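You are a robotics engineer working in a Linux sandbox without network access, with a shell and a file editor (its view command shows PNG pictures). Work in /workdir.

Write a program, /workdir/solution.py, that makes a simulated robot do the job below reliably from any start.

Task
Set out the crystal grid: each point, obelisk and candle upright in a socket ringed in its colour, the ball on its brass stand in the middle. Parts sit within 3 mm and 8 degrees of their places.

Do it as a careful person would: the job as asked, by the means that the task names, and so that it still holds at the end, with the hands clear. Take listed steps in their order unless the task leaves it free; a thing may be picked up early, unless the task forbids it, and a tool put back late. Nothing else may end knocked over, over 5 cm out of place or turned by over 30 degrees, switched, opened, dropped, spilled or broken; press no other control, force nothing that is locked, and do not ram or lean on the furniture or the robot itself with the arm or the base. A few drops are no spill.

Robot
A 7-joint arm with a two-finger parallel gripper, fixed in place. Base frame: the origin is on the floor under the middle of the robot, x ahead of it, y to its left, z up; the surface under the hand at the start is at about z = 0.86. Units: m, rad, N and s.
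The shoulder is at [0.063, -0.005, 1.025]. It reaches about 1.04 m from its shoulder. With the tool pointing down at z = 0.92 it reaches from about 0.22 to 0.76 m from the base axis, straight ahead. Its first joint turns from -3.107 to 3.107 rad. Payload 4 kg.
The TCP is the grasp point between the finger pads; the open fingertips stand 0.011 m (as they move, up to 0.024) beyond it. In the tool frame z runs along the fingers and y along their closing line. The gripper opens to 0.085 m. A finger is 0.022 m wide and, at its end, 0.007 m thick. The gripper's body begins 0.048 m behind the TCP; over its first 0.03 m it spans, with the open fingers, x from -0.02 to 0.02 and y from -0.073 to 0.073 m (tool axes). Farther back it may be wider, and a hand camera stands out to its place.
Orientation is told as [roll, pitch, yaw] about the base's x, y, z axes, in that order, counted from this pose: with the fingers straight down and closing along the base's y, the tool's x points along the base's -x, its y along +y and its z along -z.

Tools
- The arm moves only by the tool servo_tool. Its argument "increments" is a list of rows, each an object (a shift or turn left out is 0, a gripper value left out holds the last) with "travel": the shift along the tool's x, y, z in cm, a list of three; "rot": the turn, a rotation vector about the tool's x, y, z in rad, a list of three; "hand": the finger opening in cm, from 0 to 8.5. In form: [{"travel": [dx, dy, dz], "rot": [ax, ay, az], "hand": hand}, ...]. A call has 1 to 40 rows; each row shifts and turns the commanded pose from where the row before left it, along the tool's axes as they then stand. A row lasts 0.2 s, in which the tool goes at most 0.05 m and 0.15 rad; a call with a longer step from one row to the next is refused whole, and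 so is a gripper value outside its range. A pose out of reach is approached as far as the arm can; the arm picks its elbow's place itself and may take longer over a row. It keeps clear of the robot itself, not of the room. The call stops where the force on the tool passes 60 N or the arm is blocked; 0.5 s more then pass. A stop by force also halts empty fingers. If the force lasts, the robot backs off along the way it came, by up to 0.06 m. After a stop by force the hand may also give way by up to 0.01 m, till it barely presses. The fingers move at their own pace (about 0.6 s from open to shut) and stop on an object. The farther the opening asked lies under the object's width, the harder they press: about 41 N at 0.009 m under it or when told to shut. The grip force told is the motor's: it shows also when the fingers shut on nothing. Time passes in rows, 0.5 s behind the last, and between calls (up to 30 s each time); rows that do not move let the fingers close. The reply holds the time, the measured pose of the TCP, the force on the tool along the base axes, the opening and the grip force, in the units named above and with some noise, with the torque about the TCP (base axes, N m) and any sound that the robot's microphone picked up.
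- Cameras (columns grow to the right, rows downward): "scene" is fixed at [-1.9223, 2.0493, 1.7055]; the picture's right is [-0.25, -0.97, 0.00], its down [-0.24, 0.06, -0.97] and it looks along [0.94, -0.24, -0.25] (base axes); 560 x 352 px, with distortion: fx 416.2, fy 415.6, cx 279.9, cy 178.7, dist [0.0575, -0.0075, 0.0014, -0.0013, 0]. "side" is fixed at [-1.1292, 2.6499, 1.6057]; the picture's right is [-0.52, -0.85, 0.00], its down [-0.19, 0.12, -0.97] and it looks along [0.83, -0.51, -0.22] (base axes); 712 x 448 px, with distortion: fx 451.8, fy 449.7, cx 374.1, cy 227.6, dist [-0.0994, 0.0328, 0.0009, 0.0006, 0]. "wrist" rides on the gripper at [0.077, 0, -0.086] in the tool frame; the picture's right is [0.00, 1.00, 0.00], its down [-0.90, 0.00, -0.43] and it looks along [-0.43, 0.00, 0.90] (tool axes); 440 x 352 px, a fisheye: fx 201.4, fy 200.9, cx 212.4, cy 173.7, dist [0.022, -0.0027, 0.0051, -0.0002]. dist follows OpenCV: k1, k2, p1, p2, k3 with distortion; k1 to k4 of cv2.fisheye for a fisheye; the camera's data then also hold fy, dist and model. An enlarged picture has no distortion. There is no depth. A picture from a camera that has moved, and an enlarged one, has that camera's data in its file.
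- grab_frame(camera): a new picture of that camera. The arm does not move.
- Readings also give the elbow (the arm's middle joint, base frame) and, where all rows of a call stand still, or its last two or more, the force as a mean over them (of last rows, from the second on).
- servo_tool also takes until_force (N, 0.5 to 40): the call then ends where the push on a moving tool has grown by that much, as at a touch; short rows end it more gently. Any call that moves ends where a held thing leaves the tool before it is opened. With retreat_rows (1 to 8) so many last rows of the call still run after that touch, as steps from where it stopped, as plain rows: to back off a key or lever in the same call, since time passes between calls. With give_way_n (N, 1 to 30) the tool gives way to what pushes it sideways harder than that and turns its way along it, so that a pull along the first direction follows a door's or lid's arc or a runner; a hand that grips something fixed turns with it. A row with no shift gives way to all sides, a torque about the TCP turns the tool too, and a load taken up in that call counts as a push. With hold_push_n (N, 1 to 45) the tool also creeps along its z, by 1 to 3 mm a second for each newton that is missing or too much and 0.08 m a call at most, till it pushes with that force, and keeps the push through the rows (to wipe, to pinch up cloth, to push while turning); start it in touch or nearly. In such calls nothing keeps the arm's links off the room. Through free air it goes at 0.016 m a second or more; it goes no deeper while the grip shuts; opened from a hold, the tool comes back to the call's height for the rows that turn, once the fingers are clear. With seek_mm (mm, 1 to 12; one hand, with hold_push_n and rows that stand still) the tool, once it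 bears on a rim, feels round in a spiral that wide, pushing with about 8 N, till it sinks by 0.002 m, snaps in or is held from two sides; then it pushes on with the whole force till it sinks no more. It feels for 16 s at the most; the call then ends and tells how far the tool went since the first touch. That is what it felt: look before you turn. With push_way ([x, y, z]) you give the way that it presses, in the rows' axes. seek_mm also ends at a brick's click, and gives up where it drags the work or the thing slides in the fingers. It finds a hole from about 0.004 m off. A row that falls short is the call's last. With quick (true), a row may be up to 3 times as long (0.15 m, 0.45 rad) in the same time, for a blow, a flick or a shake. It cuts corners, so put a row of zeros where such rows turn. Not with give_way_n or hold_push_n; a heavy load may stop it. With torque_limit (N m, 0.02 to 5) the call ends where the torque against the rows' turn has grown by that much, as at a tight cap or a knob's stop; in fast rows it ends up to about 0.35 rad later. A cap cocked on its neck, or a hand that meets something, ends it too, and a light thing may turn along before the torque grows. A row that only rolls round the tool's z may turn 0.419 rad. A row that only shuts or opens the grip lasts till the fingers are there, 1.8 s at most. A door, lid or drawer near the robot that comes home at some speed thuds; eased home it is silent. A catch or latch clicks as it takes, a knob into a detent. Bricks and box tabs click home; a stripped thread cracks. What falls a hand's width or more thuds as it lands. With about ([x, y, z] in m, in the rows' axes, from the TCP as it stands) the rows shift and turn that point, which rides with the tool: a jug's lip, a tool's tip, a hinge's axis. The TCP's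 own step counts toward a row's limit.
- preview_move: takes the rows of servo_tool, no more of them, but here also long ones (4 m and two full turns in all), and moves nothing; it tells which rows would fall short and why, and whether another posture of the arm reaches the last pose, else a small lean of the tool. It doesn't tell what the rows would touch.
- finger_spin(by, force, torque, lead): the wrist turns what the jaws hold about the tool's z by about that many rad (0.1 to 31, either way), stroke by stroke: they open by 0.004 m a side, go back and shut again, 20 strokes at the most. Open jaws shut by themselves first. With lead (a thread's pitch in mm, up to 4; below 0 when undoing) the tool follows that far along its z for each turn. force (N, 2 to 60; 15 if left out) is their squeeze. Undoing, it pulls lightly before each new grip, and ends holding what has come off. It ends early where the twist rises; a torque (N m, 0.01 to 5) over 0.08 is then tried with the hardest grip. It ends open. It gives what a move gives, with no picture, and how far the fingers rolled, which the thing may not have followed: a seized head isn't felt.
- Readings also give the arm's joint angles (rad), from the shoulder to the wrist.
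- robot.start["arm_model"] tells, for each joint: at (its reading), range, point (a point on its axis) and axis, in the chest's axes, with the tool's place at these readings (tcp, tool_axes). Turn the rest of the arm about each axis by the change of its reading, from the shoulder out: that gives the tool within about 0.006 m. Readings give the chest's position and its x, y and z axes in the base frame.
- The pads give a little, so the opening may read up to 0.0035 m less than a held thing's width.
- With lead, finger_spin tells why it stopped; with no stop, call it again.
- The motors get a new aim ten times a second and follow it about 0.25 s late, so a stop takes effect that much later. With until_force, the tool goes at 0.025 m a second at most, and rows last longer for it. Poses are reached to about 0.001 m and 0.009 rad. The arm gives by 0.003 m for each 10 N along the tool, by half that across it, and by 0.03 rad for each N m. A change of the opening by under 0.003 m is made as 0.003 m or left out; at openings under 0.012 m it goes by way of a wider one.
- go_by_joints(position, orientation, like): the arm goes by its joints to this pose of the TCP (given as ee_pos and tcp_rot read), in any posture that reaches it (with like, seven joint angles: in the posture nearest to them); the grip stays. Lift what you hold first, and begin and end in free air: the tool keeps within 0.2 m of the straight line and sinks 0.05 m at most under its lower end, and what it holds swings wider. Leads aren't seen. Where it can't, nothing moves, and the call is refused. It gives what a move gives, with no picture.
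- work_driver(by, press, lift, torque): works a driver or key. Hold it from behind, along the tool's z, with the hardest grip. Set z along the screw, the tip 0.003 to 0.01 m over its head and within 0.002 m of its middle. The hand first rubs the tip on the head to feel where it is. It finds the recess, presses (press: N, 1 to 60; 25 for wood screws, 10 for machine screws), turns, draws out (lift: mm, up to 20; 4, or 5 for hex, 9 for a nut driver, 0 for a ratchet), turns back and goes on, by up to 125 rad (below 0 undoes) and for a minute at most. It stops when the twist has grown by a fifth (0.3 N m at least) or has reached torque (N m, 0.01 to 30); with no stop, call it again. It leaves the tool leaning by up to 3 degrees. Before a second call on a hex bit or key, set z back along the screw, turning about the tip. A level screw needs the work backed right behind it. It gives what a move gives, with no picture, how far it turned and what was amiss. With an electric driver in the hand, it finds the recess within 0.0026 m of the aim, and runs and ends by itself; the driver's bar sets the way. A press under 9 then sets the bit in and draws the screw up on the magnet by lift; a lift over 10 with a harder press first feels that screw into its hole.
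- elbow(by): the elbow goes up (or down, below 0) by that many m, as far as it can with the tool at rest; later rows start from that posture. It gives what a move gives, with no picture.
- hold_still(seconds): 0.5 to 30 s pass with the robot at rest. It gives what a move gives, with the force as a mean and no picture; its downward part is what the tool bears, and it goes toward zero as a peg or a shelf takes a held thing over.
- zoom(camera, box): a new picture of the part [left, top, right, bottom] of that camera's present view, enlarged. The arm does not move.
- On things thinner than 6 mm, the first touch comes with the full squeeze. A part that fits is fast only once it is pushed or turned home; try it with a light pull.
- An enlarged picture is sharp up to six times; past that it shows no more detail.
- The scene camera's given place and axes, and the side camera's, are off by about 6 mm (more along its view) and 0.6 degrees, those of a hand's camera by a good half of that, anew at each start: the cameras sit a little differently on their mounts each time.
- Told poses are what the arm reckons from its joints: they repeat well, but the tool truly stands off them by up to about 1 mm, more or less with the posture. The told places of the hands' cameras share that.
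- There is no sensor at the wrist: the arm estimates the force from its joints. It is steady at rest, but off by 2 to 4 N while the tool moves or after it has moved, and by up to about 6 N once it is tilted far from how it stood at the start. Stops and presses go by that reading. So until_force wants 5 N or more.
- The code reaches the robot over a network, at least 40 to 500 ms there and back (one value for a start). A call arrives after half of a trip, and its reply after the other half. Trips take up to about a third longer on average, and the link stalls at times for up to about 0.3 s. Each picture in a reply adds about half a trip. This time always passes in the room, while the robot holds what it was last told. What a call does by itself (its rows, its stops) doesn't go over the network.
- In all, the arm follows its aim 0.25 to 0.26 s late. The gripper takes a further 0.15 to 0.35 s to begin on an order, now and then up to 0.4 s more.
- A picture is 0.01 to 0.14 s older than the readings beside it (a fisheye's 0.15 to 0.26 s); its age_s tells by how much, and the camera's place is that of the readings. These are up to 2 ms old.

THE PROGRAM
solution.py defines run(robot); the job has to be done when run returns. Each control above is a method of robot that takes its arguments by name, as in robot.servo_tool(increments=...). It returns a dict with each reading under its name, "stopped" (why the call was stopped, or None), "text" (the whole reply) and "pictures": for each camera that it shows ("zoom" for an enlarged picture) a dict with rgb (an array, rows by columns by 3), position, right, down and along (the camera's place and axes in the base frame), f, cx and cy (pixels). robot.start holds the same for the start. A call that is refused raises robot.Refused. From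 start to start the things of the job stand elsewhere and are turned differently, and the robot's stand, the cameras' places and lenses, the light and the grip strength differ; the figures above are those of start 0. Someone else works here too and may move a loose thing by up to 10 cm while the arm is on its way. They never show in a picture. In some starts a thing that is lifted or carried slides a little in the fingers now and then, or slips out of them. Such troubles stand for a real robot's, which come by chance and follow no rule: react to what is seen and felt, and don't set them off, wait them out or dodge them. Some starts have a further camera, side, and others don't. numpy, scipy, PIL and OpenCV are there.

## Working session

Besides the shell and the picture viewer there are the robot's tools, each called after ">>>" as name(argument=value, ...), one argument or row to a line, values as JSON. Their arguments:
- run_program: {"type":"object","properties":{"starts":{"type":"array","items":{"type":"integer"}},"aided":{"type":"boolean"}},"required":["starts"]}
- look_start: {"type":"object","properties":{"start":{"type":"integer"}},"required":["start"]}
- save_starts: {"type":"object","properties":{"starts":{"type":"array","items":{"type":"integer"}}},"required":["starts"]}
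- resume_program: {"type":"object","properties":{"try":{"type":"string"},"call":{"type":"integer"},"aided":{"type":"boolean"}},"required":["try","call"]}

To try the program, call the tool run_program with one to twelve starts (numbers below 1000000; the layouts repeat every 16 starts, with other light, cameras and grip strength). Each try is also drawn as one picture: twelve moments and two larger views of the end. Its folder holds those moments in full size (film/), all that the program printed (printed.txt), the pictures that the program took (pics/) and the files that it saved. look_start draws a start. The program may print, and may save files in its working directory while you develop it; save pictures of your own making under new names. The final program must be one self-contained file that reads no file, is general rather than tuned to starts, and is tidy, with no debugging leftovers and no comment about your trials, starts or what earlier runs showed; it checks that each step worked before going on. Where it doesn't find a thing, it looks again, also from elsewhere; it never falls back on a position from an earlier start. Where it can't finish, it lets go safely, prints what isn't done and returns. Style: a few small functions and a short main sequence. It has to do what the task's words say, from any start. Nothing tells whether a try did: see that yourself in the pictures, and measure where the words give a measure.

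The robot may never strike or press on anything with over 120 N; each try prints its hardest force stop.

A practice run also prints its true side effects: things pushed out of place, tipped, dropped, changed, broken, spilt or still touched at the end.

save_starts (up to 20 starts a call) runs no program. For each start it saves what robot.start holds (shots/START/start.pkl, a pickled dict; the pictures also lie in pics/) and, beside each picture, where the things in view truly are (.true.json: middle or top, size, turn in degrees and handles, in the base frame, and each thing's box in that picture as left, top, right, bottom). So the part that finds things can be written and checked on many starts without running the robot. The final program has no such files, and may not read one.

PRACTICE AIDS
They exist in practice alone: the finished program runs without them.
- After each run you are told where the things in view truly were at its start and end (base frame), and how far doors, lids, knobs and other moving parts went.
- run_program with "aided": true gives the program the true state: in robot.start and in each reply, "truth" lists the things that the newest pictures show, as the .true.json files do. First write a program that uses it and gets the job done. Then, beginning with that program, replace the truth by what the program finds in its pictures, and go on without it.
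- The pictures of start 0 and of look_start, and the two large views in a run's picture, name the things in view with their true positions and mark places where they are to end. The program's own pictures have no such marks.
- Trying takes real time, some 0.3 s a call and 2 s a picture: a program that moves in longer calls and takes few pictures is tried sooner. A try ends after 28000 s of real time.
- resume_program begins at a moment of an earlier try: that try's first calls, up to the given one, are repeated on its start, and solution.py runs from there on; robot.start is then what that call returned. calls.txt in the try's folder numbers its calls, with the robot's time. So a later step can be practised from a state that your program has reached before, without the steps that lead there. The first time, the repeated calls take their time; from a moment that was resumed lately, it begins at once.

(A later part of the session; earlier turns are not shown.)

```bash
cd /workdir && python sm.py 023 | cut -c1-130
```

```text
023_start46 {'sight': 0.51, 'close': 0.78, 'board': 0.83, 'hold': 0.7, 'seat1': 0.66, 'seat3': 0.39}
     #263 cand seek [-0.0023, -0.0022, 0.0001]
     #271 stan pick_up the grip missed it 
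     #282 sight 0.5 stan [500. -73. 874.] 0.58 TILT 90
023_start47 {'sight': 0.6, 'close': 0.74, 'board': 0.67, 'hold': 0.64, 'seat1': 0.72, 'seat3': 0.41}
     #139 soda insert stopped in row 5: the held thing left the tool; the commanded pose is now
     #150 sight 0.5 soda [685. 401. 870.] 0.78 TILT 90
     #179 soda insert stopped in row 6: the held thing left the tool; the commanded pose is now
     #189 sight 0.5 soda [ 556. -124. 885.] 0.69
     #212 jasp insert stopped in row 4: the held thing left the tool; the commanded pose is now
     #222 sight 0.5 jasp [ 704. -206. 870.] 0.67 TILT 90
     #224 jasp cost 9.73 w 23 tilt 12/12
     #228 jasp pick_up the grip missed it 
     #239 sight 0.5 jasp [ 627. -263. 870.] 0.67 TILT 90
     #239 jasp choose_move there is no safe way to take it 
     #262 obel insert stopped in row 5: the held thing left the tool; the commanded pose is now
     #264 obel close_look it is not where it was merit 0.25
     #274 sight 0.5 obel [649. 227. 869.] 0.77 TILT 92
     #333 cand seek [-0.0065, -0.001, 0.0]
     #409 jasp cost 8.66 w 60 tilt 0/0
023_start48 {'sight': 0.62, 'close': 0.77, 'board': 0.83, 'hold': 0.69, 'seat1': 0.72, 'seat3': 0.43}
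     #79 
     #118 citr insert stopped in row 7: the held thing left the tool; the commanded pose is now
     #120 citr close_look it is not where it was merit 0.14
     #130 sight 0.5 citr [363. 255. 890.] 0.70 TILT 90
     #132 citr cost 11.04 w 60 tilt 15/15
     #148 citr set_down stopped in row 6: the held thing left the tool; the commanded pose is n
     #159 sight 0.5 citr [453. 461. 870.] 0.74 TILT 90
     #259 obel insert stopped in row 9: the held thing left the tool; the commanded pose is now
     #269 sight 0.5 obel [478. 378. 869.] 0.73 TILT 92
     #277 obel set_down the arm fell short 
     #282 obel advance the arm fell short 
     #283 obel close_look the arm fell short merit 0.87
     #284 obel close_look the arm fell short merit 0.87
     #285 obel close_look the arm fell short merit 0.87
     #292 obel set_down the arm fell short 
     #297 obel advance the arm fell short 
     #298 obel close_look the arm fell short merit 0.88
     #299 obel close_look the arm fell short merit 0.88
     #306 obel set_down the arm fell short 
     #311 obel advance the arm fell short 
     #312 obel close_look the arm fell short merit 0.88
     #423 obel set_down the arm fell short 
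     #428 obel advance the arm fell short 
023_start49 {'sight': 0.59, 'close': 0.74, 'board': 0.82, 'hold': 0.63, 'seat1': 0.66, 'seat3': 0.41}
     #117 citr lower_into it slipped out of the fingers 
     #213 obel seek [-0.0019, -0.0043, 0.0003]
     #247 cand seek [-0.0014, 0.001, -0.0092]
023_start50 {'sight': 0.59, 'close': 0.7, 'board': 0.82, 'hold': 0.63, 'seat1': 0.73, 'seat3': 0.42}
     #246 cand seek [-0.0009, 0.0001, -0.009]
023_start51 {'sight': 0.66, 'close': 0.8, 'board': 0.83, 'hold': 0.69, 'seat1': 0.72, 'seat3': 0.45}
     #148 soda insert stopped in row 5: the held thing left the tool; the commanded pose is now
     #159 sight 0.5 soda [680. 171. 871.] 0.79 TILT 90
     #240 obelisk dfoot [-0.16 0.14 3.04] drot [-0.12 0.12 0.01] fit 0.65 0.73 SLID
     #253 obel insert stopped in row 12: the held thing left the tool; the commanded pose is no
     #263 sight 0.5 obel [783. -32. 870.] 0.74 TILT 92
     #318 candle dfoot [ 0.06 -0. 2.28] drot [ 0. 0.15 -0. ] fit 0.69 0.75 SLID
     #339 cand seek [-0.0001, 0.0002, -0.0089]
023_start52 {'sight': 0.6, 'close': 0.81, 'board': 0.7, 'hold': 0.7, 'seat1': 0.68, 'seat3': 0.41}
023_start53 {'sight': 0.58, 'close': 0.79, 'board': 0.83, 'hold': 0.71, 'seat1': 0.61, 'seat3': 0.38}
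     #122 aven insert stopped in row 6: the held thing left the tool; the commanded pose is now
     #132 sight 0.5 aven [523. -0. 886.] 0.65
     #295 ball cost 12.25 w 36 tilt 20/20
```

```bash
cd /workdir && ls && wc -l src/*.py && cat build.sh && cat lg.sh
```

```text
build.sh
collect.py
data.py
dev.py
devhook.py
dump.py
e1.py
ed.py
exp1.py
lg.sh
mont.py
pics
runs
shots
show.py
sm.py
solution.py
src
src_v1
start0
t1.py
t10.py
t11.py
t12.py
t13.py
t14.py
t15.py
t16.py
t17.py
t18.py
t19.py
t2.py
t20.py
t21.py
t22.py
t23.py
t24.py
t25.py
t26.py
t27.py
t28.py
t29.py
t3.py
t30.py
t31.py
t32.py
t33.py
t34.py
t35.py
t36.py
t37.py
t38.py
t39.py
t4.py
t5.py
t6.py
t7.py
t8.py
t9.py
util.py
v
   92 src/a_geom.py
  121 src/b_view.py
   96 src/c_board.py
  207 src/d_shapes.py
  139 src/e_find.py
   93 src/f_table.py
  168 src/g_arm.py
  154 src/h_plan.py
  215 src/i_look.py
  233 src/j_job.py
 1518 total
#!/bin/bash
cd /workdir
cat src/[a-z]_*.py > solution.py
[ "$1" = final ] || cat devhook.py >> solution.py
python -c "import solution" && rm -f log.txt; wc -l solution.py
#!/bin/bash
# lg.sh run from to : log lines between call numbers
awk -v a=$2 -v b=$3 '{ if (match($0,/#[0-9]+/)) n=substr($0,RSTART+1,RLENGTH-1)+0; if (n>=a && n<=b) print }' runs/$1/log.txt | grep -v "^> [^a]" | sed -e "s/  */ /g; s/{'until_force': \([0-9]*\)}/uf\1/; s/{'camera': 'wrist', 'box':/box/; s/stopped in row/row/" | cut -c1-${4:-190}
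```

```bash
cd /workdir && cat src/g_arm.py src/h_plan.py
```

```text
# ---------------------------------------------------------------- the arm

SHOULDER = np.array([0.06, 0.0, 1.025])
UPPER_ARM, FOREARM, WRIST_TO_TCP = 0.4208, 0.3143, 0.3095
DOWN = np.diag([-1.0, 1.0, -1.0])
PAD = 0.011  # half the width of a finger
WIDE_OPEN = 0.085


def tool_turn(head, tilt):
    """The tool's axes when its camera side points along head and is raised by tilt."""
    return rot_z(head + np.pi) @ rot_y(tilt) @ DOWN


def bearing(point):
    return np.arctan2(point[1] - SHOULDER[1], point[0] - SHOULDER[0])


def posture(pose):
    """The joint angles for a tool pose, with the elbow straight over the line to the wrist."""
    wrist = pose[:3, 3] - WRIST_TO_TCP * pose[:3, 2] - SHOULDER
    bend = np.arccos(np.clip((wrist @ wrist - UPPER_ARM ** 2 - FOREARM ** 2) / (2 * UPPER_ARM * FOREARM), -1, 1))
    swing = np.arctan2(wrist[1], wrist[0])
    lean = (np.arctan2(np.hypot(*wrist[:2]), wrist[2])
            - np.arctan2(FOREARM * np.sin(bend), UPPER_ARM + FOREARM * np.cos(bend)))
    hand = (rot_z(swing) @ rot_y(lean + bend)).T @ pose[:3, :3] @ rot_z(np.pi)
    return np.array([swing, lean, 0, bend, -np.arctan2(hand[1, 2], hand[0, 2]),
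                     np.arccos(np.clip(hand[2, 2], -1, 1)), -np.arctan2(hand[2, 1], -hand[2, 0])])


def pose_at(joints):
    swing, lean, _, bend, twist, nod, roll = joints
    upper, fore = rot_z(swing) @ rot_y(lean), rot_z(swing) @ rot_y(lean + bend)
    turn = fore @ rot_z(-twist) @ rot_y(nod) @ rot_z(np.pi - roll)
    return make_pose(SHOULDER + UPPER_ARM * upper[:, 2] + FOREARM * fore[:, 2] + WRIST_TO_TCP * turn[:, 2], turn)


def strain(pose):
    """A cost that grows near the limits of the arm, and is infinite beyond them."""
    _, lean, _, bend, twist, nod, roll = posture(pose)
    out = UPPER_ARM * np.sin(lean) + FOREARM * np.sin(lean + bend)
    if not (0.42 < bend < 2.4 and out > 0.25 and 0.3 < nod < 1.97 and abs(twist) < 1.5 and abs(roll) < 2.8):
        return np.inf
    return 0.08 * roll ** 2 + 0.3 * twist ** 2 + max(0, 0.65 - bend) + 8 * max(0, 0.33 - out)


def fingertip(opening):
    """How far the fingertips stand beyond the TCP."""
    return np.sqrt(0.0575 ** 2 - (opening / 2 - 0.0055) ** 2) - 0.033


def block(near, far, counts):
    """Points that fill a tapering block between two rectangles, each given as (x, x, y, y, z)."""
    return np.array([(x, y, z) for x0, x1, y0, y1, z in np.linspace(near, far, counts[2])
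                     for x in np.linspace(x0, x1, counts[0]) for y in np.linspace(y0, y1, counts[1])])


def finger_blocks(opening):
    half, tip = opening / 2, fingertip(opening)
    pad_end = (-PAD, PAD, half, half + 0.0135, tip - 0.0375)
    knuckle = (-0.0195, 0.0195, half + 0.001, half + 0.031, tip - 0.048)
    finger = [block((-PAD, PAD, half, half + 0.0075, tip), pad_end, (5, 2, 7)), block(pad_end, knuckle, (3, 3, 2)),
              block(knuckle, (-0.02, 0.02, 0.005, 0.066, -0.07), (3, 4, 4))]
    return finger + [points * [1, -1, 1] for points in finger]


BODY = np.vstack([block((-0.02, 0.02, -0.02, 0.02, -0.048), (-0.038, 0.038, -0.066, 0.066, -0.085), (3, 5, 3)),
                  block((0.06, 0.093, -0.016, 0.016, -0.072), (0.04, 0.1, -0.03, 0.03, -0.16), (3, 3, 4)),
                  *(ring(0.047, 10, z) for z in np.arange(-0.1, -0.36, -0.05))])


def hand_points(opening):
    return np.vstack(finger_blocks(opening) + [BODY])


class Arm:
    """Moves the hand, keeps its readings and takes its pictures."""

    def __init__(self, robot):
        self.robot = robot
        self.note(robot.start)
        self.aim = self.pose
        self.lens = robot.start["pictures"]["wrist"]
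        self.mount = np.linalg.inv(self.pose) @ camera_pose(self.lens)
        self.correction = np.eye(4)

    def note(self, reply):
        self.pose = make_pose(reply["ee_pos"], Rotation.from_euler("xyz", reply["tcp_rot"]).as_matrix() @ DOWN)
        self.opening, self.joints, self.stopped = reply["opening"], reply["joint angles"], reply.get("stopped")
        self.holding = reply["grip_force"] > 5 and self.opening > 0.008

    def call(self, control, **arguments):
        try:
            return getattr(self.robot, control)(**arguments)
        except self.robot.Refused as refusal:
            self.aim = self.pose
            raise Trouble(f"{control} was refused: {refusal}") from None

    def follow(self, poses, opening=None, **options):
        """Runs through the poses, one for each row; tells whether it got to the last."""
        for first in range(0, len(poses), 40):
            rows = []
            for pose in poses[first:first + 40]:
                step = np.linalg.inv(self.aim) @ pose
                rows.append({"travel": list(100 * step[:3, 3]), "rot": list(turn_between(self.aim, pose))})
                self.aim = pose
            if opening is not None:
                rows[0]["hand"] = 100 * opening
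            self.note(self.call("servo_tool", increments=rows, **options))
            if not self.stopped and not self.is_at(self.aim, 0.012):
                self.stopped = "the arm fell short"
            if self.stopped or not self.is_at(self.aim, 0.004):
                self.aim = self.pose
            if self.stopped:
                return False
        return True

    def is_at(self, pose, within):
        return (np.linalg.norm(self.pose[:3, 3] - pose[:3, 3]) < within
                and np.linalg.norm(turn_between(self.pose, pose)) < 10 * within)

    def line(self, goal, step=0.02, opening=None, **options):
        """Goes straight to a pose, at most step in a row."""
        shift, turn = goal[:3, 3] - self.aim[:3, 3], turn_between(self.aim, goal)
        count = 1 + int(max(np.linalg.norm(shift) / step, np.linalg.norm(turn) / 0.1))
        poses = [shifted(self.aim @ step_pose(np.r_[0, 0, 0, share * turn]), share * shift)
                 for share in np.arange(1, count + 1) / count]
        return self.follow(poses, opening, **options)

    def swing(self, goal, lift=lambda pose: pose, opening=None, gently=False):
        """Goes to a pose as the joints would; lift raises each pose on the way as far as it must be."""
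        start, end, step = posture(self.aim), posture(goal), 0.015 if gently else 0.04
        for count in range(2, 200):
            poses = [self.aim]
            for share in (1 - np.cos(np.pi * np.arange(1, count + 1) / count)) / 2:
                pose = pose_at(start + share * (end - start))
                pose[2, 3] = self.aim[2, 3] + share * (goal[2, 3] - self.aim[2, 3])
                poses.append(lift(pose))
            if all(np.linalg.norm(b[:3, 3] - a[:3, 3]) < step and np.linalg.norm(turn_between(a, b)) < 0.14
                   for a, b in zip(poses, poses[1:])):
                break
        return self.follow(poses[1:] + poses[-1:], opening)

    def jump(self, goal):
        """Goes to a pose high in the air by the joints, and so takes the plain posture."""
        self.note(self.call("go_by_joints", position=list(goal[:3, 3]), like=list(posture(goal)),
                            orientation=list(Rotation.from_matrix(goal[:3, :3] @ DOWN).as_euler("xyz"))))
        self.aim = goal
        self.follow([goal])

    def grip(self, opening):
        self.follow([self.aim], min(opening, WIDE_OPEN))

    def zoom(self, box):
        reply = self.call("zoom", camera="wrist", box=[int(edge) for edge in box])
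        view = View(reply["pictures"]["zoom"], self.correction)
        for points in finger_blocks(self.opening):
            view.hide(apply(self.pose, points))
        return view

    def look_at(self, point, half):
        """An enlarged picture that reaches half pixels of the hand camera to each side of a point."""
        x, y, z = apply(np.linalg.inv(self.pose @ self.mount @ self.correction), point)
        pixel = [self.lens["cx"], self.lens["cy"]] + self.lens["f"] * np.arctan2(np.hypot(x, y), z) * unit(np.r_[x, y])
        pixel = np.clip(pixel.round(), half, np.array(self.lens["rgb"].shape[1::-1]) - half)
        return self.zoom([*(pixel - half), *(pixel + half)])


# ---------------------------------------------------------------- choosing a grip

CLEAR = 0.105    # the height over the table at which the hand and its load travel
SPARE = 0.018    # how much wider than a part the fingers open to take it
SNUG = 0.008     # the same in a tight spot
RELEASE = 0.012  # the same to let it go
BITE = 0.010     # how far the fingertips reach past a part's axis
EASY = 8         # the cost of a move that is not worth bettering
CAREFUL = 15     # the cost of a move that still keeps clear of everything


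@dataclass
class Move:
    cost: float
    width: float = None       # the part's width between the fingers
    opening: float = None     # the opening with which the fingers come down
    start: np.ndarray = None  # the part's pose before the move
    hold: np.ndarray = None   # its pose in the tool's axes
    goal: np.ndarray = None   # its pose after the move

    def tool_for(self, pose):
        """The tool's pose that puts the held part at that pose."""
        return pose @ np.linalg.inv(self.hold)


def aloft(table, pose, points):
    """The tool pose, raised until these points of the hand and its load clear all on the table."""
    return shifted(pose, max(0, table.z + CLEAR - apply(pose, points)[:, 2].min()) * UP)


def hand_cost(table, skins, clutter, pose, points, load):
    """The cost of lowering the hand to a pose: strain, and nearness to parts, clutter and walls."""
    cost = strain(pose) + strain(aloft(table, pose, np.vstack([points, load])))
    points = apply(pose, points)
    if cost == np.inf or (points[:, 2] - table.ground(points)).min() < 0.001:
        return np.inf
    to_parts = skins.query(points, distance_upper_bound=0.03)[0]
    to_clutter = clutter.query(points, distance_upper_bound=0.03)[0]
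    to_wall = table.read(table.room, points).min()
    return (cost + 30 * np.exp(-to_parts.min() / 0.004) + 5 * np.log1p(0.3 * np.exp(-to_clutter / 0.005).sum())
            + 60 * max(0, 0.015 - to_wall))


def grips(part, tight):
    """Ways to hold a part, as (the tool's pose in the part's axes, width, cost); more of them in a tight spot."""
    shape = part.shape

    def grip(turn, height, width, bite, cost, aside=0.0):
        place = height * UP + turn @ [aside, 0, bite - fingertip(width)]
        return make_pose(place, turn), width, cost + 100 * (BITE - bite + abs(aside)) + 2 * tight

    def low_hold(tilt):
        """The lowest hold that keeps fingers with that tilt off the board once the part is home."""
        return np.clip(shape.depth + 0.005 + BITE * np.cos(tilt) + PAD * abs(np.sin(tilt)), *shape.hold)

    def low_bite(lean):
        """The bite that keeps fingers with that lean just off the surface on which the part lies."""
        return min(BITE, (shape.width / 2 - 0.002 - PAD * abs(np.sin(lean))) / abs(np.cos(lean)))

    if part.upright:
        return [grip(tool_turn(np.pi / 2, tilt), height, shape.width, BITE, 3 * abs(tilt))
                for tilt in np.radians([0, 10, 20, 27, 34, 41, 48, -10, -20, -30])
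                for height in [low_hold(tilt)] + tight * [shape.hold[1]]]
    by_sides = [grip(tool_turn(0, side * tilt), share * shape.middle,
                     2 * shape.radius if shape is POINT else shape.width, low_bite(tilt - np.pi / 2), abs(share - 1))
                for share in [1] + tight * [0.55, 1.45, 0.15, 1.8]
                for tilt in np.radians([30, 40, 50, 60, 70, 80, 90, 102, 115, 135]) for side in (-1, 1)]
    by_ends = [grip(rot_z(lean) @ np.array([[0, 0, 1], [side, 0, 0], [0, side, 0]]), shape.height / 2, shape.height,
                    low_bite(lean), 3, aside)
               for aside in [0] + tight * [-0.005, 0.005]
               for lean in np.radians([-30, -15, 0, 15, 30]) for side in (-1, 1)]
    return by_sides + by_ends


def plan_move(table, others, part, goals, tight=False):
    """The cheapest way to bring a part to one of the goals, which are poses with a cost each."""
    skins = cKDTree(np.vstack([apply(other.pose, other.shape.skin) for other in others] + [np.zeros((1, 3))]))
    itself = cKDTree(apply(part.pose, part.shape.skin)[:, :2]).query(table.clutter[:, :2])[0] < 0.006
    clutter, best, spare = cKDTree(table.clutter[~itself]), Move(np.inf), SNUG if tight else SPARE
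    poses = [(part.pose if part.upright else unrolled(part.pose)) @ turn for turn in part.shape.turns]
    for grip, width, cost in grips(part, tight):
        hold = np.linalg.inv(grip)
        load = apply(hold, part.shape.corners)

        def cheapest(choices, opening):
            points = hand_points(opening)
            return min(((extra + hand_cost(table, skins, clutter, pose @ grip, points, load), pose)
                        for pose, extra in choices), key=lambda choice: choice[0])

        def like_failed(pose):
            return sum(8 * ((pose @ grip)[:3, 1] @ failed[:3, 1]) ** 8 for failed in part.failed)

        start_cost, start = cheapest([(pose, like_failed(pose)) for pose in poses], width + spare)
        if cost + start_cost < best.cost:
            goal_cost, goal = cheapest(goals, width + RELEASE)
            if cost + start_cost + goal_cost < best.cost:
                best = Move(cost + start_cost + goal_cost, width, width + spare, start, hold, goal)
    return best


def free_spots(table, others):
    """Three places on the table within easy reach that have room round them, with a cost for each."""
    things = np.vstack([table.clutter, apply(table.board, ring(BOARD_RADIUS, 60))]
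                       + [apply(other.pose, other.shape.corners) for other in others])
    room = np.minimum(cKDTree(things[:, :2]).query(table.cells[..., :2])[0], table.inside)
    room[table.ground(table.cells) > table.z] = -1
    reach = np.linalg.norm((table.cells - SHOULDER)[..., :2], axis=2)
    away = np.linalg.norm(table.cells - table.board[:3, 3], axis=2)
    worth = np.minimum(room, 0.09) - 0.3 * np.maximum(abs(reach - 0.57) - 0.1, 0) - 0.03 * away
    for _ in range(3):
        best = np.unravel_index(worth.argmax(), worth.shape)
        yield table.cells[best], 400 * max(0, 0.05 - room[best])
        worth[np.linalg.norm(table.cells - table.cells[best], axis=2) < 0.1] = -np.inf


def goals_for(table, others, part, aside):
    """An upright part goes to its socket, or aside; a fallen one is stood up, or else laid where that can be done."""
    shape = part.shape
    if part.upright and not aside:
        return [(table.board @ part.socket @ turn, 0) for turn in shape.turns]
    spots, headings = list(free_spots(table, others)), np.arange(16) * np.pi / 8
    standing, lying = [(shape.resting(spot, heading), cost) for spot, cost in spots for heading in headings], []
    if part.upright or plan_move(table, others, part, standing).cost < EASY:
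        return standing
    for spot, cost in spots:
        for pose in (shape.resting(spot, heading, shape.falls[0]) for heading in headings[::2]):
            then = plan_move(table, others, replace(part, pose=pose, failed=[]), standing).cost
            lying.append((pose, 3 + cost + then))
    lying.sort(key=lambda goal: goal[1])
    return standing + [(pose @ turn, cost) for pose, cost in lying[:8] for turn in shape.turns]


def best_move(table, parts, part, aside=False):
    others = [other for other in parts if other.found and other is not part]
    goals = goals_for(table, others, part, aside)
    move = plan_move(table, others, part, goals)
    if move.cost < EASY:
        return move
    return min(move, plan_move(table, others, part, goals, tight=True), key=lambda choice: choice.cost)


def in_the_way(table, parts, part):
    """An upright neighbour that has to go before the part can be moved with care, if there is one."""
    def distance(other):
        return np.linalg.norm(other.centre - part.centre)

    near = sorted((other for other in parts if other is not part and other.found and other.upright
                   and other.shape not in (STAND, BALL) and distance(other) < 0.09), key=distance)
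    for count in range(len(near) + 1):
        if best_move(table, [other for other in parts if other not in near[:count]], part).cost < CAREFUL:
            return near[count - 1] if count else None
    return None
```

```bash
cd /workdir && cat src/j_job.py
```

```text
# ---------------------------------------------------------------- moving a part

def choose_move(table, parts, part, aside, daring):
    move = best_move(table, parts, part, aside)
    if move.cost > daring:
        raise Stuck("there is no safe way to take it")
    return move


def close_look(arm, table, part, move):
    """Measures the part from just over it, and makes sure that it still is there."""
    pick = move.tool_for(move.start)
    travel(arm, table, shifted(pick, -0.09 * pick[:3, 2]), opening=min(move.width + 0.03, WIDE_OPEN))
    view = arm.look_at(part.centre, 36 if part.upright else 48)
    view.floor = min(table.ground(apply(part.pose, part.shape.corners))) - 0.002
    pose = settle(part.shape, part.pose, [view], 0.008)
    part.found = merit(part, pose, [view]) > 0.42
    if not part.found:
        part.not_at.append(part.pose)
        raise Trouble("it is not where it was")
    part.pose = pose


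def pick_up(arm, table, part, move):
    """Takes the part, and corrects the move's hold for where the tool really stands."""
    pick = move.tool_for(move.start)
    travel(arm, table, pick, opening=move.opening)
    reached = arm.line(pick, until_force=10) or arm.is_at(pick, 0.003)
    if reached:
        arm.grip(0)
    if not (reached and arm.holding and abs(arm.opening - move.width) < 0.009):
        part.found = False
        part.failed.append(pick)
        raise Trouble("the grip missed it" if reached else "the fingers met something")
    off = np.linalg.inv(arm.pose) @ pick
    move.hold = step_pose(np.r_[off[0, 3], 0, off[2, 3], 0, turn_between(arm.pose, pick)[1], 0]) @ move.hold


def check_holding(arm):
    if not arm.holding:
        raise Trouble("it slipped out of the fingers")


def slid_poses(view, tool, shape, hold, pads):
    """Rough fits of a part that has slid and swung in the fingers, as far as they would still hold it."""
    slack = fingertip(shape.width) - apply(hold, shape.hold[1] * UP)[2]
    slides = np.mgrid[-0.016:max(slack, 0):0.001, -0.0006:0.0007:0.0006, -0.011:0.0115:0.001]
    slides = slides[::-1].reshape(3, -1).T @ tool[:3, :3].T
    if shape is BALL:
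        fits = [best_shift(shape, tool @ hold, [view], band, 0.001) for band in np.array_split(slides, 8)]
    else:
        fits = [best_shift(shape, turned(tool @ hold, pads, [0, swing, 0]), [view], slides, 0.001)
                for swing in np.linspace(-0.4, 0.4, 17)]
    return ([pose for pose, _ in sorted(fits, key=lambda fit: -fit[1])[:6]]
            + [shifted(tool @ hold, -drop * UP) for drop in np.arange(0.002, slack, 0.002)])


def measure_hold(view, tool, shape, hold):
    """The part's pose in the fingers.  It may have slid, and the tapering obelisk may lean against one pad."""
    view, pads = copy(view), tool @ make_pose([0, 0, fingertip(shape.width) - BITE])
    view.hidden = np.zeros_like(view.hidden)

    def polished(pose):
        pose = best_shift(shape, pose, [view], grid_shifts(0.0015, 0.0003) @ view.pose[:3, :3].T, 0.0005)[0]
        return refine(shape, pose, [view], pads, [0.0005, 0.0005, 0.001, 0.01, 0.03 * bool(shape.depth), 0.005],
                      (0.001, 0.001, 0.0005, 0.0005, 0.0004))

    def likelihood(pose):
        shift = (pose - tool @ hold)[:3, 3]
        return support(shape, pose, [view]) - min(0.1, 20 * np.linalg.norm(shift[:2]) + 4 * abs(shift[2]))

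    leans = (0, -0.04, 0.04) if shape is OBELISK else (0,)
    still = max((polished(turned(tool @ hold, pads, [lean, 0, 0])) for lean in leans), key=likelihood)
    slid = max(map(polished, slid_poses(view, tool, shape, hold, pads)), key=likelihood)
    pose = slid if likelihood(slid) > likelihood(still) + 0.06 else still
    if support(shape, pose, [view]) < 0.35:
        raise Trouble("it sits askew in the fingers")
    return np.linalg.inv(tool) @ pose


def lower_into(arm, shape, hold, goal):
    """Lowers the part till it bears, feels for the socket if it meets the rim, and tells whether it is home."""
    seat, lag = goal @ np.linalg.inv(hold), np.zeros(3)
    for height in (0.006, 0.003):
        arm.line(shifted(seat, (shape.depth + height) * UP - lag), until_force=13)
        lag = ((arm.pose - arm.aim) @ hold)[:3, 3] * [1, 1, 0]
    for way in ("push", "push", "seek") if shape.depth else ("push", "push"):
        check_holding(arm)
        if way == "seek":
            arm.follow([arm.aim] * 2, hold_push_n=12, seek_mm=3, push_way=list(-UP @ arm.aim[:3, :3]))
        elif arm.line(shifted(seat, -0.018 * UP - lag), 0.0015, until_force=12 if shape.depth else 7):
            return False
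        if arm.holding and arm.pose[2, 3] < seat[2, 3] + 0.003:
            return True
    return False


def let_go(arm, table):
    arm.grip(arm.opening + RELEASE)
    arm.line(aloft(table, arm.aim, hand_points(arm.opening)))


def insert(arm, table, parts, part, move):
    """Carries the held part to its socket, puts it in and makes sure that it sits there."""
    shape, part.socket = part.shape, np.linalg.inv(table.board) @ move.goal
    travel(arm, table, move.tool_for(move.goal), apply(move.hold, shape.corners), gently=shape is BALL)
    part.pose = arm.pose @ move.hold
    follow_board(arm.look_at(table.board[:3, 3], 100), table, parts, 0.012)
    for _ in range(4):
        check_holding(arm)
        hover = move.tool_for(shifted(table.board @ part.socket, (shape.depth + 0.012) * UP))
        if not arm.line(hover, until_force=10) and arm.holding:
            arm.line(shifted(arm.aim, 0.008 * UP))
        check_holding(arm)
        view = arm.look_at(apply(arm.pose @ move.hold, 0.016 * UP), 56)
        move.hold = measure_hold(view, arm.pose, shape, move.hold)
        part.pose = arm.pose @ move.hold
        follow_board(view, table, parts, 0.006)
        move.goal = table.board @ part.socket
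        if apply(move.tool_for(move.goal), hand_points(arm.opening))[:, 2].min() < table.board[2, 3]:
            raise Trouble("it has slid too far up in the fingers")
        if lower_into(arm, shape, move.hold, move.goal):
            break
    else:
        raise Trouble("it does not go in")
    part.pose, part.placed = move.goal, True
    let_go(arm, table)
    if not is_seated(part, [look_at_grid(arm.look_at(part.centre, 56), table, parts)]):
        check_grid(arm, table, parts)


def set_down(arm, table, part, move, goal):
    """Carries the held part to a pose on the table and lets go once it bears there."""
    seat = move.tool_for(goal)
    travel(arm, table, seat, apply(move.hold, part.shape.corners))
    if arm.line(shifted(seat, 0.008 * UP), until_force=10):
        arm.line(shifted(seat, -0.012 * UP), 0.001, until_force=6)
    part.pose = arm.pose @ move.hold
    part.found = arm.holding and arm.is_at(seat, 0.005)
    if part.found:
        part.pose = goal
    let_go(arm, table)


def note_fall(part, pose, goal):
    """A part that slipped right over its goal is looked for there first."""
    part.found = np.linalg.norm((pose - goal)[:2, 3]) < 0.006
    part.pose = goal if part.found else pose


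def move_part(arm, table, parts, part, daring, aside=False):
    """Takes an upright part to its socket or aside, and a fallen one to a free spot of the table."""
    close_look(arm, table, part, choose_move(table, parts, part, aside, daring))
    move = choose_move(table, parts, part, aside, daring + 2)
    part.placed = False
    pick_up(arm, table, part, move)
    try:
        if part.upright and not aside:
            insert(arm, table, parts, part, move)
        else:
            set_down(arm, table, part, move, move.goal)
    except Trouble:
        if arm.holding:
            set_down(arm, table, part, move, move.start)
        elif not part.placed:
            note_fall(part, arm.pose @ move.hold, move.goal)
        raise


def advance(arm, table, parts, part, daring):
    """Takes a part one step on.  If waiting has not freed it, a neighbour in its way is set aside first."""
    if table.board_lost:
        find_board_again(arm, table, parts)
    if not part.found:
        search(arm, table, parts, part)
    neighbour = in_the_way(table, parts, part) if daring > CAREFUL else None
    move_part(arm, table, parts, neighbour or part, daring, aside=neighbour is not None)


def free_hand(arm):
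    """Lowers whatever the fingers still hold until it bears, and opens them."""
    if arm.holding:
        arm.line(shifted(arm.aim, -0.15 * UP), 0.004, until_force=8)
        arm.grip(arm.opening + SPARE)


def place(arm, table, parts, part, daring):
    """Gives a part several tries at getting to its place, by moves that cost no more than daring."""
    part.not_at, part.failed = [], []
    for _ in range(10):
        if part.placed:
            return
        try:
            advance(arm, table, parts, part, daring)
        except Trouble as trouble:
            print(f"{part.name}: {trouble}")
            free_hand(arm)
            if isinstance(trouble, Stuck):
                return


def set_out(arm, table, parts):
    """Places the parts, checks them all, and goes back to those that were hemmed in or are not right."""
    stand, ball = parts[-2:]
    for daring in CAREFUL + np.array([0, 0, 10, 10, 20, 20]):
        for part in parts:
            if part is not ball or stand.placed:
                place(arm, table, parts, part, daring)
        try:
            check_grid(arm, table, parts)
        except Trouble:
            find_board_again(arm, table, parts)
            check_grid(arm, table, parts)
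        if all(part.placed for part in parts):
            break
    travel(arm, table, lookout(bearing(table.board[:3, 3])))


def run(robot):
    arm, parts = Arm(robot), list_parts()
    try:
        arm.jump(lookout(bearing(arm.pose[:3, 3])))
        try:
            table = survey(arm, parts)
        except Trouble:
            table = survey(arm, parts)
        set_out(arm, table, parts)
    except Trouble as trouble:
        print(f"Stopped: {trouble}")
    left = [part.name for part in parts if not part.placed]
    print("Not in place: " + ", ".join(left) if left else "The crystal grid is set out.")
```

```bash
cd /workdir && cat src/i_look.py; cat devhook.py
```

```text
# ---------------------------------------------------------------- looking

TABLE_HEIGHT = 0.86
WIDE_BOXES = ([20, 10, 230, 205], [107, 0, 317, 205], [195, 10, 405, 205])


def lookout(towards, turn=0.0, tilt=0.1):
    """A pose high over the table, from which the hand camera sees most of it."""
    return make_pose(SHOULDER + rot_z(towards) @ [0.45, 0, 0.125], tool_turn(towards + turn, tilt))


def viewpoint(arm, home, target, head, tilt, height, allowed=lambda pose: True):
    """A pose with the camera that high over the target, drawn toward home as far as need be."""
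    turn = tool_turn(head, tilt)
    ray = turn @ [-0.15, 0, 1]
    wanted = target + ray * height / ray[2] - turn @ arm.mount[:3, 3]
    for share in np.linspace(0, 1, 41):
        pose = make_pose(wanted + share * (home[:3, 3] - wanted) * [1, 1, 0], turn)
        if strain(pose) < np.inf and allowed(pose):
            return pose
    return home


def find_board(arm, towards):
    """The rough pose of the board."""
    for turn, tilt in ((0, 0.1), (0.9, 0.35), (-0.9, 0.35), (0, 0.4), (0, -0.2)):
        arm.swing(lookout(towards, turn, tilt), opening=WIDE_OPEN)
        fits = []
        for view in map(arm.zoom, WIDE_BOXES):
            board, fit = fit_board_widely(view, spot_board(view, TABLE_HEIGHT + BOARD_THICKNESS))
            fits.append((fit * view.shows(view.project(apply(board, SOCKETS))).mean(), board))
        fit, board = max(fits, key=lambda found: found[0])
        if fit > 0.35:
            return board
    raise Trouble("the board is not to be seen")


def study_board(arm, parts, board):
    """Calibrates the camera on the rings, gives the parts their sockets and returns the board's pose."""
    centre, views = board[:3, 3], []
    for turn, tilt, height in ((0, 0.45, 0.22), (-1.3, 0, 0.29), (-2.5, -0.35, 0.25), (2.5, 0, 0.19), (1.3, 0.2, 0.2)):
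        arm.swing(viewpoint(arm, lookout(bearing(centre)), centre, bearing(centre) + turn, tilt, height))
        views.append(arm.look_at(centre, 75))
    board, arm.correction = calibrate(views, board)
    for view in views:
        view.pose = view.told @ arm.correction
    if min(ring_support(view, board, 2) for view in views) < 0.55:
        raise Trouble("the views of the board do not agree")
    assign_sockets(parts, board, views)
    return board


def travel(arm, table, goal, load=np.zeros((0, 3)), **options):
    """Goes up, across at a safe height and stops over the goal."""
    points = np.vstack([hand_points(arm.opening), load])
    if abs(arm.joints[0] - posture(arm.pose)[0]) > 0.8 and not len(load):
        home = lookout(bearing(table.board[:3, 3]))
        arm.line(aloft(table, arm.aim, points))
        arm.swing(home, lambda pose: aloft(table, pose, points))
        arm.jump(home)
    high = aloft(table, arm.aim, points)
    risen = high[2, 3] < arm.aim[2, 3] + 0.003 or arm.line(high)
    if not (risen and arm.swing(aloft(table, goal, points), lambda pose: aloft(table, pose, points), **options)):
        raise Trouble(arm.stopped)


def scan(arm, table, targets, height=0.30, half=100):
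    """A view of each of the targets from above."""
    home, views = lookout(bearing(table.board[:3, 3])), []
    for target in targets:
        tilt = np.interp(np.linalg.norm((target - SHOULDER)[:2]), [0.35, 0.9], [0.0, 0.4])
        over = viewpoint(arm, home, target, bearing(target), tilt, height,
                         lambda pose: table.read(table.room, apply(pose, BODY)).min() > 0.02)
        travel(arm, table, over, opening=WIDE_OPEN)
        views.append(arm.look_at(target, half))
    return views


def spread_over(table, pitch, shift=0.0):
    """Places on a grid over the reachable part of the table, row by row."""
    towards, targets = rot_z(bearing(table.board[:3, 3])), []
    for row in range(-4, 5):
        for column in np.arange(-4, 5)[::1 if row % 2 else -1]:
            place = table.board[:3, 3] + towards @ [pitch * (column + shift), pitch * (row + shift), -BOARD_THICKNESS]
            if (table.read(table.inside, place) > -0.03 and np.linalg.norm(place - table.board[:3, 3]) < 0.5
                    and np.linalg.norm((place - SHOULDER)[:2]) < 0.9):
                targets.append(place)
    return targets


def hide_parts(view, parts):
    for part in parts:
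        if part.found:
            view.hide(apply(part.pose, part.shape.corners))


def likeliest_places(parts, part, found):
    """The centres of a part's four best sightings that lie apart, and clear of the parts that are known."""
    taken, places = [other.centre for other in parts if other.found], []
    for _, sighted, pose in sorted(found, key=lambda sighting: -sighting[0]):
        centre = part.shape.centre(pose)
        if sighted is part and all(np.linalg.norm(centre - place) > 0.02 for place in taken + places):
            places.append(centre)
    return places[:4]


def find_parts(table, parts, views, centre, reach):
    """Looks in the views for the missing parts: upright ones first, then lying ones, then leaning ones."""
    places, found = table.busy_places(views, centre, reach), []
    for view in views:
        hide_parts(view, parts)
    for falls in (lambda shape: [0.0], lambda shape: shape.falls):
        missing = [part for part in parts if not part.found]
        found += [(score, part, pose) for score, part, pose in sightings(missing, views, places, falls)
                  if abs(apply(pose, part.shape.corners)[:, 2].min() - table.ground(part.shape.centre(pose))) < 0.005]
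        take_sightings(parts, found, SURE)
    found += [(score, part, pose) for part in parts if not part.found for place in likeliest_places(parts, part, found)
              for score, pose in leaning_sightings(part, views, place)
              if part.shape.centre(pose)[2] > table.ground(part.shape.centre(pose)) + 0.005]
    take_sightings(parts, found, DOUBTFUL)


def survey(arm, parts):
    """Finds the board, maps the table and finds the parts on it."""
    board = study_board(arm, parts, find_board(arm, bearing(arm.pose[:3, 3])))
    arm.swing(lookout(bearing(board[:3, 3])), opening=WIDE_OPEN)
    wide = [arm.zoom(box) for box in WIDE_BOXES]
    table = Table(board, wide)
    views = scan(arm, table, spread_over(table, 0.14))
    table = Table(board, wide + views)
    find_parts(table, parts, views, board[:3, 3], 0.6)
    table.map_clutter(views, parts)
    return table


def forget_moved(parts, views, centre):
    """Marks as missing the loose parts near centre that the views do not show where they were."""
    for part in parts:
        if part.found and not part.placed and np.linalg.norm(part.centre - centre) < 0.15:
            showing = views_of(views, part.centre)
            part.found = len(showing) < 3 or support(part.shape, part.pose, showing, 2) > 0.15


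def search(arm, table, parts, part):
    """Looks for a missing part round where it was last seen, and then all over the table, from new places."""
    part.searches += 1
    if part.pose is not None:
        centre = np.r_[part.centre[:2], table.z]
        views = scan(arm, table, centre + ring(0.07, 5, phase=part.searches))
        forget_moved(parts, views, centre)
        find_parts(table, parts, views, centre, 0.2)
    if not part.found:
        views = scan(arm, table, spread_over(table, 0.12, 0.38 * part.searches % 1), 0.25)
        find_parts(table, parts, views, table.board[:3, 3], 0.7)
    if not part.found:
        raise Stuck("it is not to be seen")


def move_board(table, parts, board):
    table.board = board
    for part in parts:
        if part.placed:
            part.pose = board @ part.socket


def follow_board(view, table, parts, reach):
    """Takes the board's pose from a view, which leaves the parts hidden in it; the board can slide."""
    hide_parts(view, parts)
    board, fit = fit_board(view, table.board, reach)
    table.board_lost = fit < 0.5
    if table.board_lost:
        raise Trouble("the board is not where it was")
    move_board(table, parts, board)


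def find_board_again(arm, table, parts):
    """Finds a board that has been moved; the colours of the rings tell which way round it is."""
    towards = bearing(table.board[:3, 3])
    travel(arm, table, lookout(towards))
    board = find_board(arm, towards)
    views = scan(arm, table, board[:3, 3] + ring(0.04, 3))
    board = fit_board(views[0], board)[0]
    ways = [board @ make_pose(np.zeros(3), rot_z(turn * np.pi / 3)) for turn in range(6)]
    move_board(table, parts, min(ways, key=lambda way: sum(
        colour_gap(ring_colour(way, part.socket[:3, 3], views), part.ring_colour) for part in parts[:-1])))
    table.board_lost = False


def is_seated(part, views):
    """Whether the views show the part upright in its place."""
    pose = refine(part.shape, part.pose, views, part.pose, [0.001, 0.001, 0, 0.01, 0.01, 0.02], (0.0015, 0.001, 0.0005))
    return (merit(part, pose, views) > (SURE if len(views) == 1 else 0.3)
            and np.linalg.norm(pose[:3, 3] - part.pose[:3, 3]) < 0.003 and pose[2, 2] > np.cos(np.radians(6)))


def look_at_grid(view, table, parts):
    """Takes the board's pose from a view and readies the view for fitting the parts in the sockets."""
    fingers = view.hidden
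    follow_board(view, table, parts, 0.008)
    view.hidden, view.floor = fingers, table.board[2, 3]
    return view


def check_grid(arm, table, parts):
    """Looks at the board from three sides, and closer where in doubt, and marks what does not sit in its place."""
    def looks(targets, height, half):
        return [look_at_grid(view, table, parts) for view in scan(arm, table, targets, height, half)]

    views = looks(table.board[:3, 3] + ring(0.05, 3), 0.27, 100)
    stand, ball = parts[-2:]
    for part in reversed(parts):
        if part.placed and not (part is stand and ball.placed):
            part.placed = is_seated(part, views) or is_seated(part, looks([part.centre], 0.19, 56))


# ======== development logging (not part of the final program)
import pickle as _pk, time as _time, traceback as _tb
np.set_printoptions(precision=2, suppress=True, linewidth=200)
_L = open('log.txt', 'w'); _REC = []; _TRUTH = {}
def _log(*a): print(*a, file=_L, flush=True)
class _Spy:
    def __init__(s, r): s.r = r; s.start = r.start; s.Refused = r.Refused; s.n = 0
    def __getattr__(s, k):
        f = getattr(s.r, k)
        def g(**kw):
            if s.n > (1500 if _STRESS else 750) or _time.process_time() > 1500: raise RuntimeError('too many calls')
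            drop = k == 'servo_tool' and _STRESS and _CTX and _CTX[-1].startswith('insert') and len(kw) == 1 and _DUE and np.linalg.norm(sum(np.array(r['rot']) for r in kw['increments'])) > 0.03
            if drop:
                _DUE.clear(); at = _RNG.integers(max(1, len(kw['increments']) - 3)); kw['increments'] = kw['increments'][:at + 4]
                kw['increments'][at]['hand'] = 100 * _ARM[0].opening + 0.8; _log('  DROP', at)
            rep = f(**kw); s.n += 1
            if drop: rep = dict(rep, stopped='TEST DROP', grip_force=0)
            o = {a: b for a, b in kw.items() if a != 'increments'}
            if k == 'servo_tool':
                rows = kw['increments']
                _log('  #%d t%.0f servo n%d' % (s.n, rep['time_s'], len(rows)), rows[0].get('hand', ''), o or '', 'p', 1000 * np.array(rep['ee_pos']),
                     'err', 1000 * (np.array(rep['ee_pos']) - _ARM[0].aim[:3, 3]), 'F', np.array(rep['wrist_force']), 'open %.1f' % (1000 * rep['opening']), 'g', rep['grip_force'],
                     'q1 %.2f' % rep['joint angles'][0], (rep['stopped'] or '')[:110].replace('the force on the tool changed by as much as was asked','FORCE').split('; the comm')[0])
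                if (rep['stopped'] and 'as was asked' not in rep['stopped']) or 'seek_mm' in kw or 'sound' in rep['text'].lower(): _log('     TEXT', ' | '.join(l for l in rep['text'].split('\n') if l.split(':')[0] not in ('time_s','ee_pos','tcp_rot','wrist_force','opening','grip_force','joint angles','elbow','chest position','chest axes','ft_torque',"joints allow a turn about the tool's z of"))[:500])
            else: _log('  #%d' % s.n, k, o if k != 'go_by_joints' else '')
            if k == 'zoom':
                _REC.append(dict(n=s.n, pic=dict(rep['pictures']['zoom'], rgb=cv2.imencode('.png', rep['pictures']['zoom']['rgb'])[1]), truth=rep.get('truth'), tool=_ARM[0].pose, opening=_ARM[0].opening, corr=_ARM[0].correction, ctx=list(_CTX)))
            for t in rep.get('truth') or []: _TRUTH[t['name']] = _TRUTH.get(t['name'], [])[-12:] + [t]
            return rep
        return g
_ARM = []; _CTX = []; _DUE = []; _DROPPED = []; _RNG = np.random.default_rng()
_STRESS = 0
_init = Arm.__init__
def _i(self, robot): _ARM.append(self); _init(self, robot)
Arm.__init__ = _i
def _ps(T): return '%s r%s' % (1000 * T[:3, 3], np.degrees(Rotation.from_matrix(T[:3, :3]).as_rotvec()))
def _wrap(name, show=None):
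    f = globals()[name]
    def g(*a, **k):
        p = [x for x in a if isinstance(x, Part)]
        _CTX.append(name + (':' + p[0].name if p else '')); _log('>', _CTX[-1]); t = _time.process_time()
        try:
            r = f(*a, **k)
            _log('<', name, '%.1fs' % (_time.process_time() - t), show(r, *a) if show else '')
            return r
        except Trouble as e:
            _log('! TROUBLE', name, e, 'merit %.2f' % _LAST['merit'][-1] if name == 'close_look' else ''); raise
        finally: _CTX.pop()
    globals()[name] = g
def _true_near(part):
    ts = [t for n, v in _TRUTH.items() if part.name in n and (n.split()[-1] == part.shape.name) for t in v]
    if not ts or part.pose is None: return ''
    t = min(ts[::-1], key=lambda t: np.linalg.norm(part.centre[:2] - t['centre'][:2]))
    return 'true d%s tilt %s' % (1000 * (part.centre - t['centre']), t['tilt'])
def _move(m, *a):
    t = m.tool_for(m.start); g = m.tool_for(m.goal); return 'cost %.2f w %.0f tilt %.0f/%.0f q%s goalq%s goalz %.1f' % (m.cost, 1000 * m.width, np.degrees(np.arcsin(t[2, 0])), np.degrees(np.arcsin(g[2, 0])), posture(t), posture(g), m.goal[2, 2])
_wrap('find_board', lambda r, *a: _ps(r)); _wrap('find_board_again', lambda r, a, t, p: _ps(t.board))
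_wrap('study_board', lambda r, *a: _ps(r) + ' corr ' + _ps(_ARM[0].correction))
def _save(r, arm, parts):
    _pk.dump((r.__dict__, [(p.pose, p.found, p.socket) for p in parts], arm.correction), open('state.pkl', 'wb')); return len(r.clutter)
_wrap('survey', _save)
_ts = take_sightings
def take_sightings(parts, found, least):
    miss = [p for p in parts if not p.found]; _ts(parts, found, least)
    sc = lambda p: max([s for s, q, pose in found if q is p and (pose is p.pose or not p.found)] or [0])
    if miss: _log('  sight', least, '; '.join('%s %s %.2f%s' % (p.name[:4], (1000 * p.centre).round(), sc(p), '' if p.pose[2, 2] > .999 else ' TILT %.0f' % np.degrees(np.arccos(p.pose[2, 2]))) if p.found else p.name + ' MISSING %.2f' % sc(p) for p in miss))
_wrap('find_parts'); _wrap('search'); _wrap('advance'); _wrap('check_grid'); _wrap('free_hand')
_wrap('choose_move', _move)
_LAST = {}
def _keep(name):
    f = globals()[name]
    def g(*a, **k):
        r = f(*a, **k); _LAST[name] = _LAST.get(name, [])[-1:] + [r]; return r
    globals()[name] = g
for _n in ('merit', 'support', 'fit_board', 'refine'): _keep(_n)
_wrap('close_look', lambda r, arm, t, p, *a: '%s merit %.2f %s' % (p.name, _LAST['merit'][-1], _true_near(p)))
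_wrap('pick_up')
def _mh(r, view, tool, shape, hold):
    _REC[-1].update(hold0=hold, hold1=r, shape=shape.name)
    d = r @ np.linalg.inv(hold)
    tr = [t for t in _REC[-1]['truth'] or [] if t['name'].split()[-1] == shape.name]
    c = apply(tool @ r, {'point': .03, 'obelisk': .023, 'candle': .031, 'stand': .0165, 'ball': .018}[shape.name] * UP)
    t = min(tr, key=lambda t: np.linalg.norm(c - t['centre'])) if tr else None
    return '%s dfoot %s drot %s fit %.2f %.2f' % (shape.name, 1000 * (r - hold)[:3, 3], np.degrees(Rotation.from_matrix(d[:3, :3]).as_rotvec()), *_LAST['support']) + (' true %s tilt %s' % (1000 * (t['centre'] - c), t['tilt']) if t else '') + (' SLID' if np.linalg.norm((r - hold)[:3, 3]) > 0.002 else '')
_wrap('measure_hold', _mh)
_fb = follow_board
def follow_board(view, table, parts, reach):
    b = table.board
    try: _fb(view, table, parts, reach)
    finally: _log('  board d%s yaw %.2f fit %.2f' % (1000 * (table.board - b)[:3, 3], np.degrees(turn_between(b, table.board)[2]), _LAST['fit_board'][-1][1]))
_wrap('lower_into', lambda r, arm, shape, hold, goal: '%s %s foot %s' % (shape.name, r, 1000 * (arm.pose @ hold - goal)[:3, 3]))
_wrap('is_seated', lambda r, p, v: '%s %s n%d %.2f %s %.1f' % (p.name, r, len(v), _LAST['merit'][-1], 1000 * (_LAST['refine'][-1] - p.pose)[:3, 3], np.degrees(np.arccos(min(1, _LAST['refine'][-1][2, 2])))))
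_wrap('insert'); _wrap('set_down', lambda r, a, t, p, m, g: '%s %s' % (p.found, _ps(g)))
_ins = insert
def insert(arm, table, parts, part, move):
    _DUE.clear()
    if part not in _DROPPED and _RNG.random() < _STRESS: _DUE.append(1)
    elif part not in _DROPPED and _STRESS:
        d = np.r_[_RNG.uniform(-.003, .003), 0, -_RNG.uniform(0.002, .009), 0, _RNG.uniform(-.15, .15) * (part.shape is not BALL), 0]; pads = make_pose([0, 0, .013])
        old = move.hold; move.hold = pads @ step_pose(d) @ np.linalg.inv(pads) @ move.hold; _log('                    TEST SLID', 1000 * (old - move.hold)[:3, 3], round(-np.degrees(d[4]), 1))
    _DROPPED.append(part); _ins(arm, table, parts, part, move)
_pl = place
def place(arm, table, parts, part, daring):
    if _STRESS and not part.placed and part not in _DROPPED:
        if part is parts[3]: part.pose = shifted(part.pose, rot_z(_RNG.uniform(0, 7)) @ [.09, 0, 0])
        if part is parts[9]: move_board(table, parts, table.board @ make_pose([.04, .03, 0], rot_z(.3)))
    _pl(arm, table, parts, part, daring)
_run = run
def run(robot):
    try: _run(_Spy(robot))
    except Exception: _log(_tb.format_exc()); print(_tb.format_exc()[-400:])
    _pk.dump(_REC, open('rec.pkl', 'wb'))
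```

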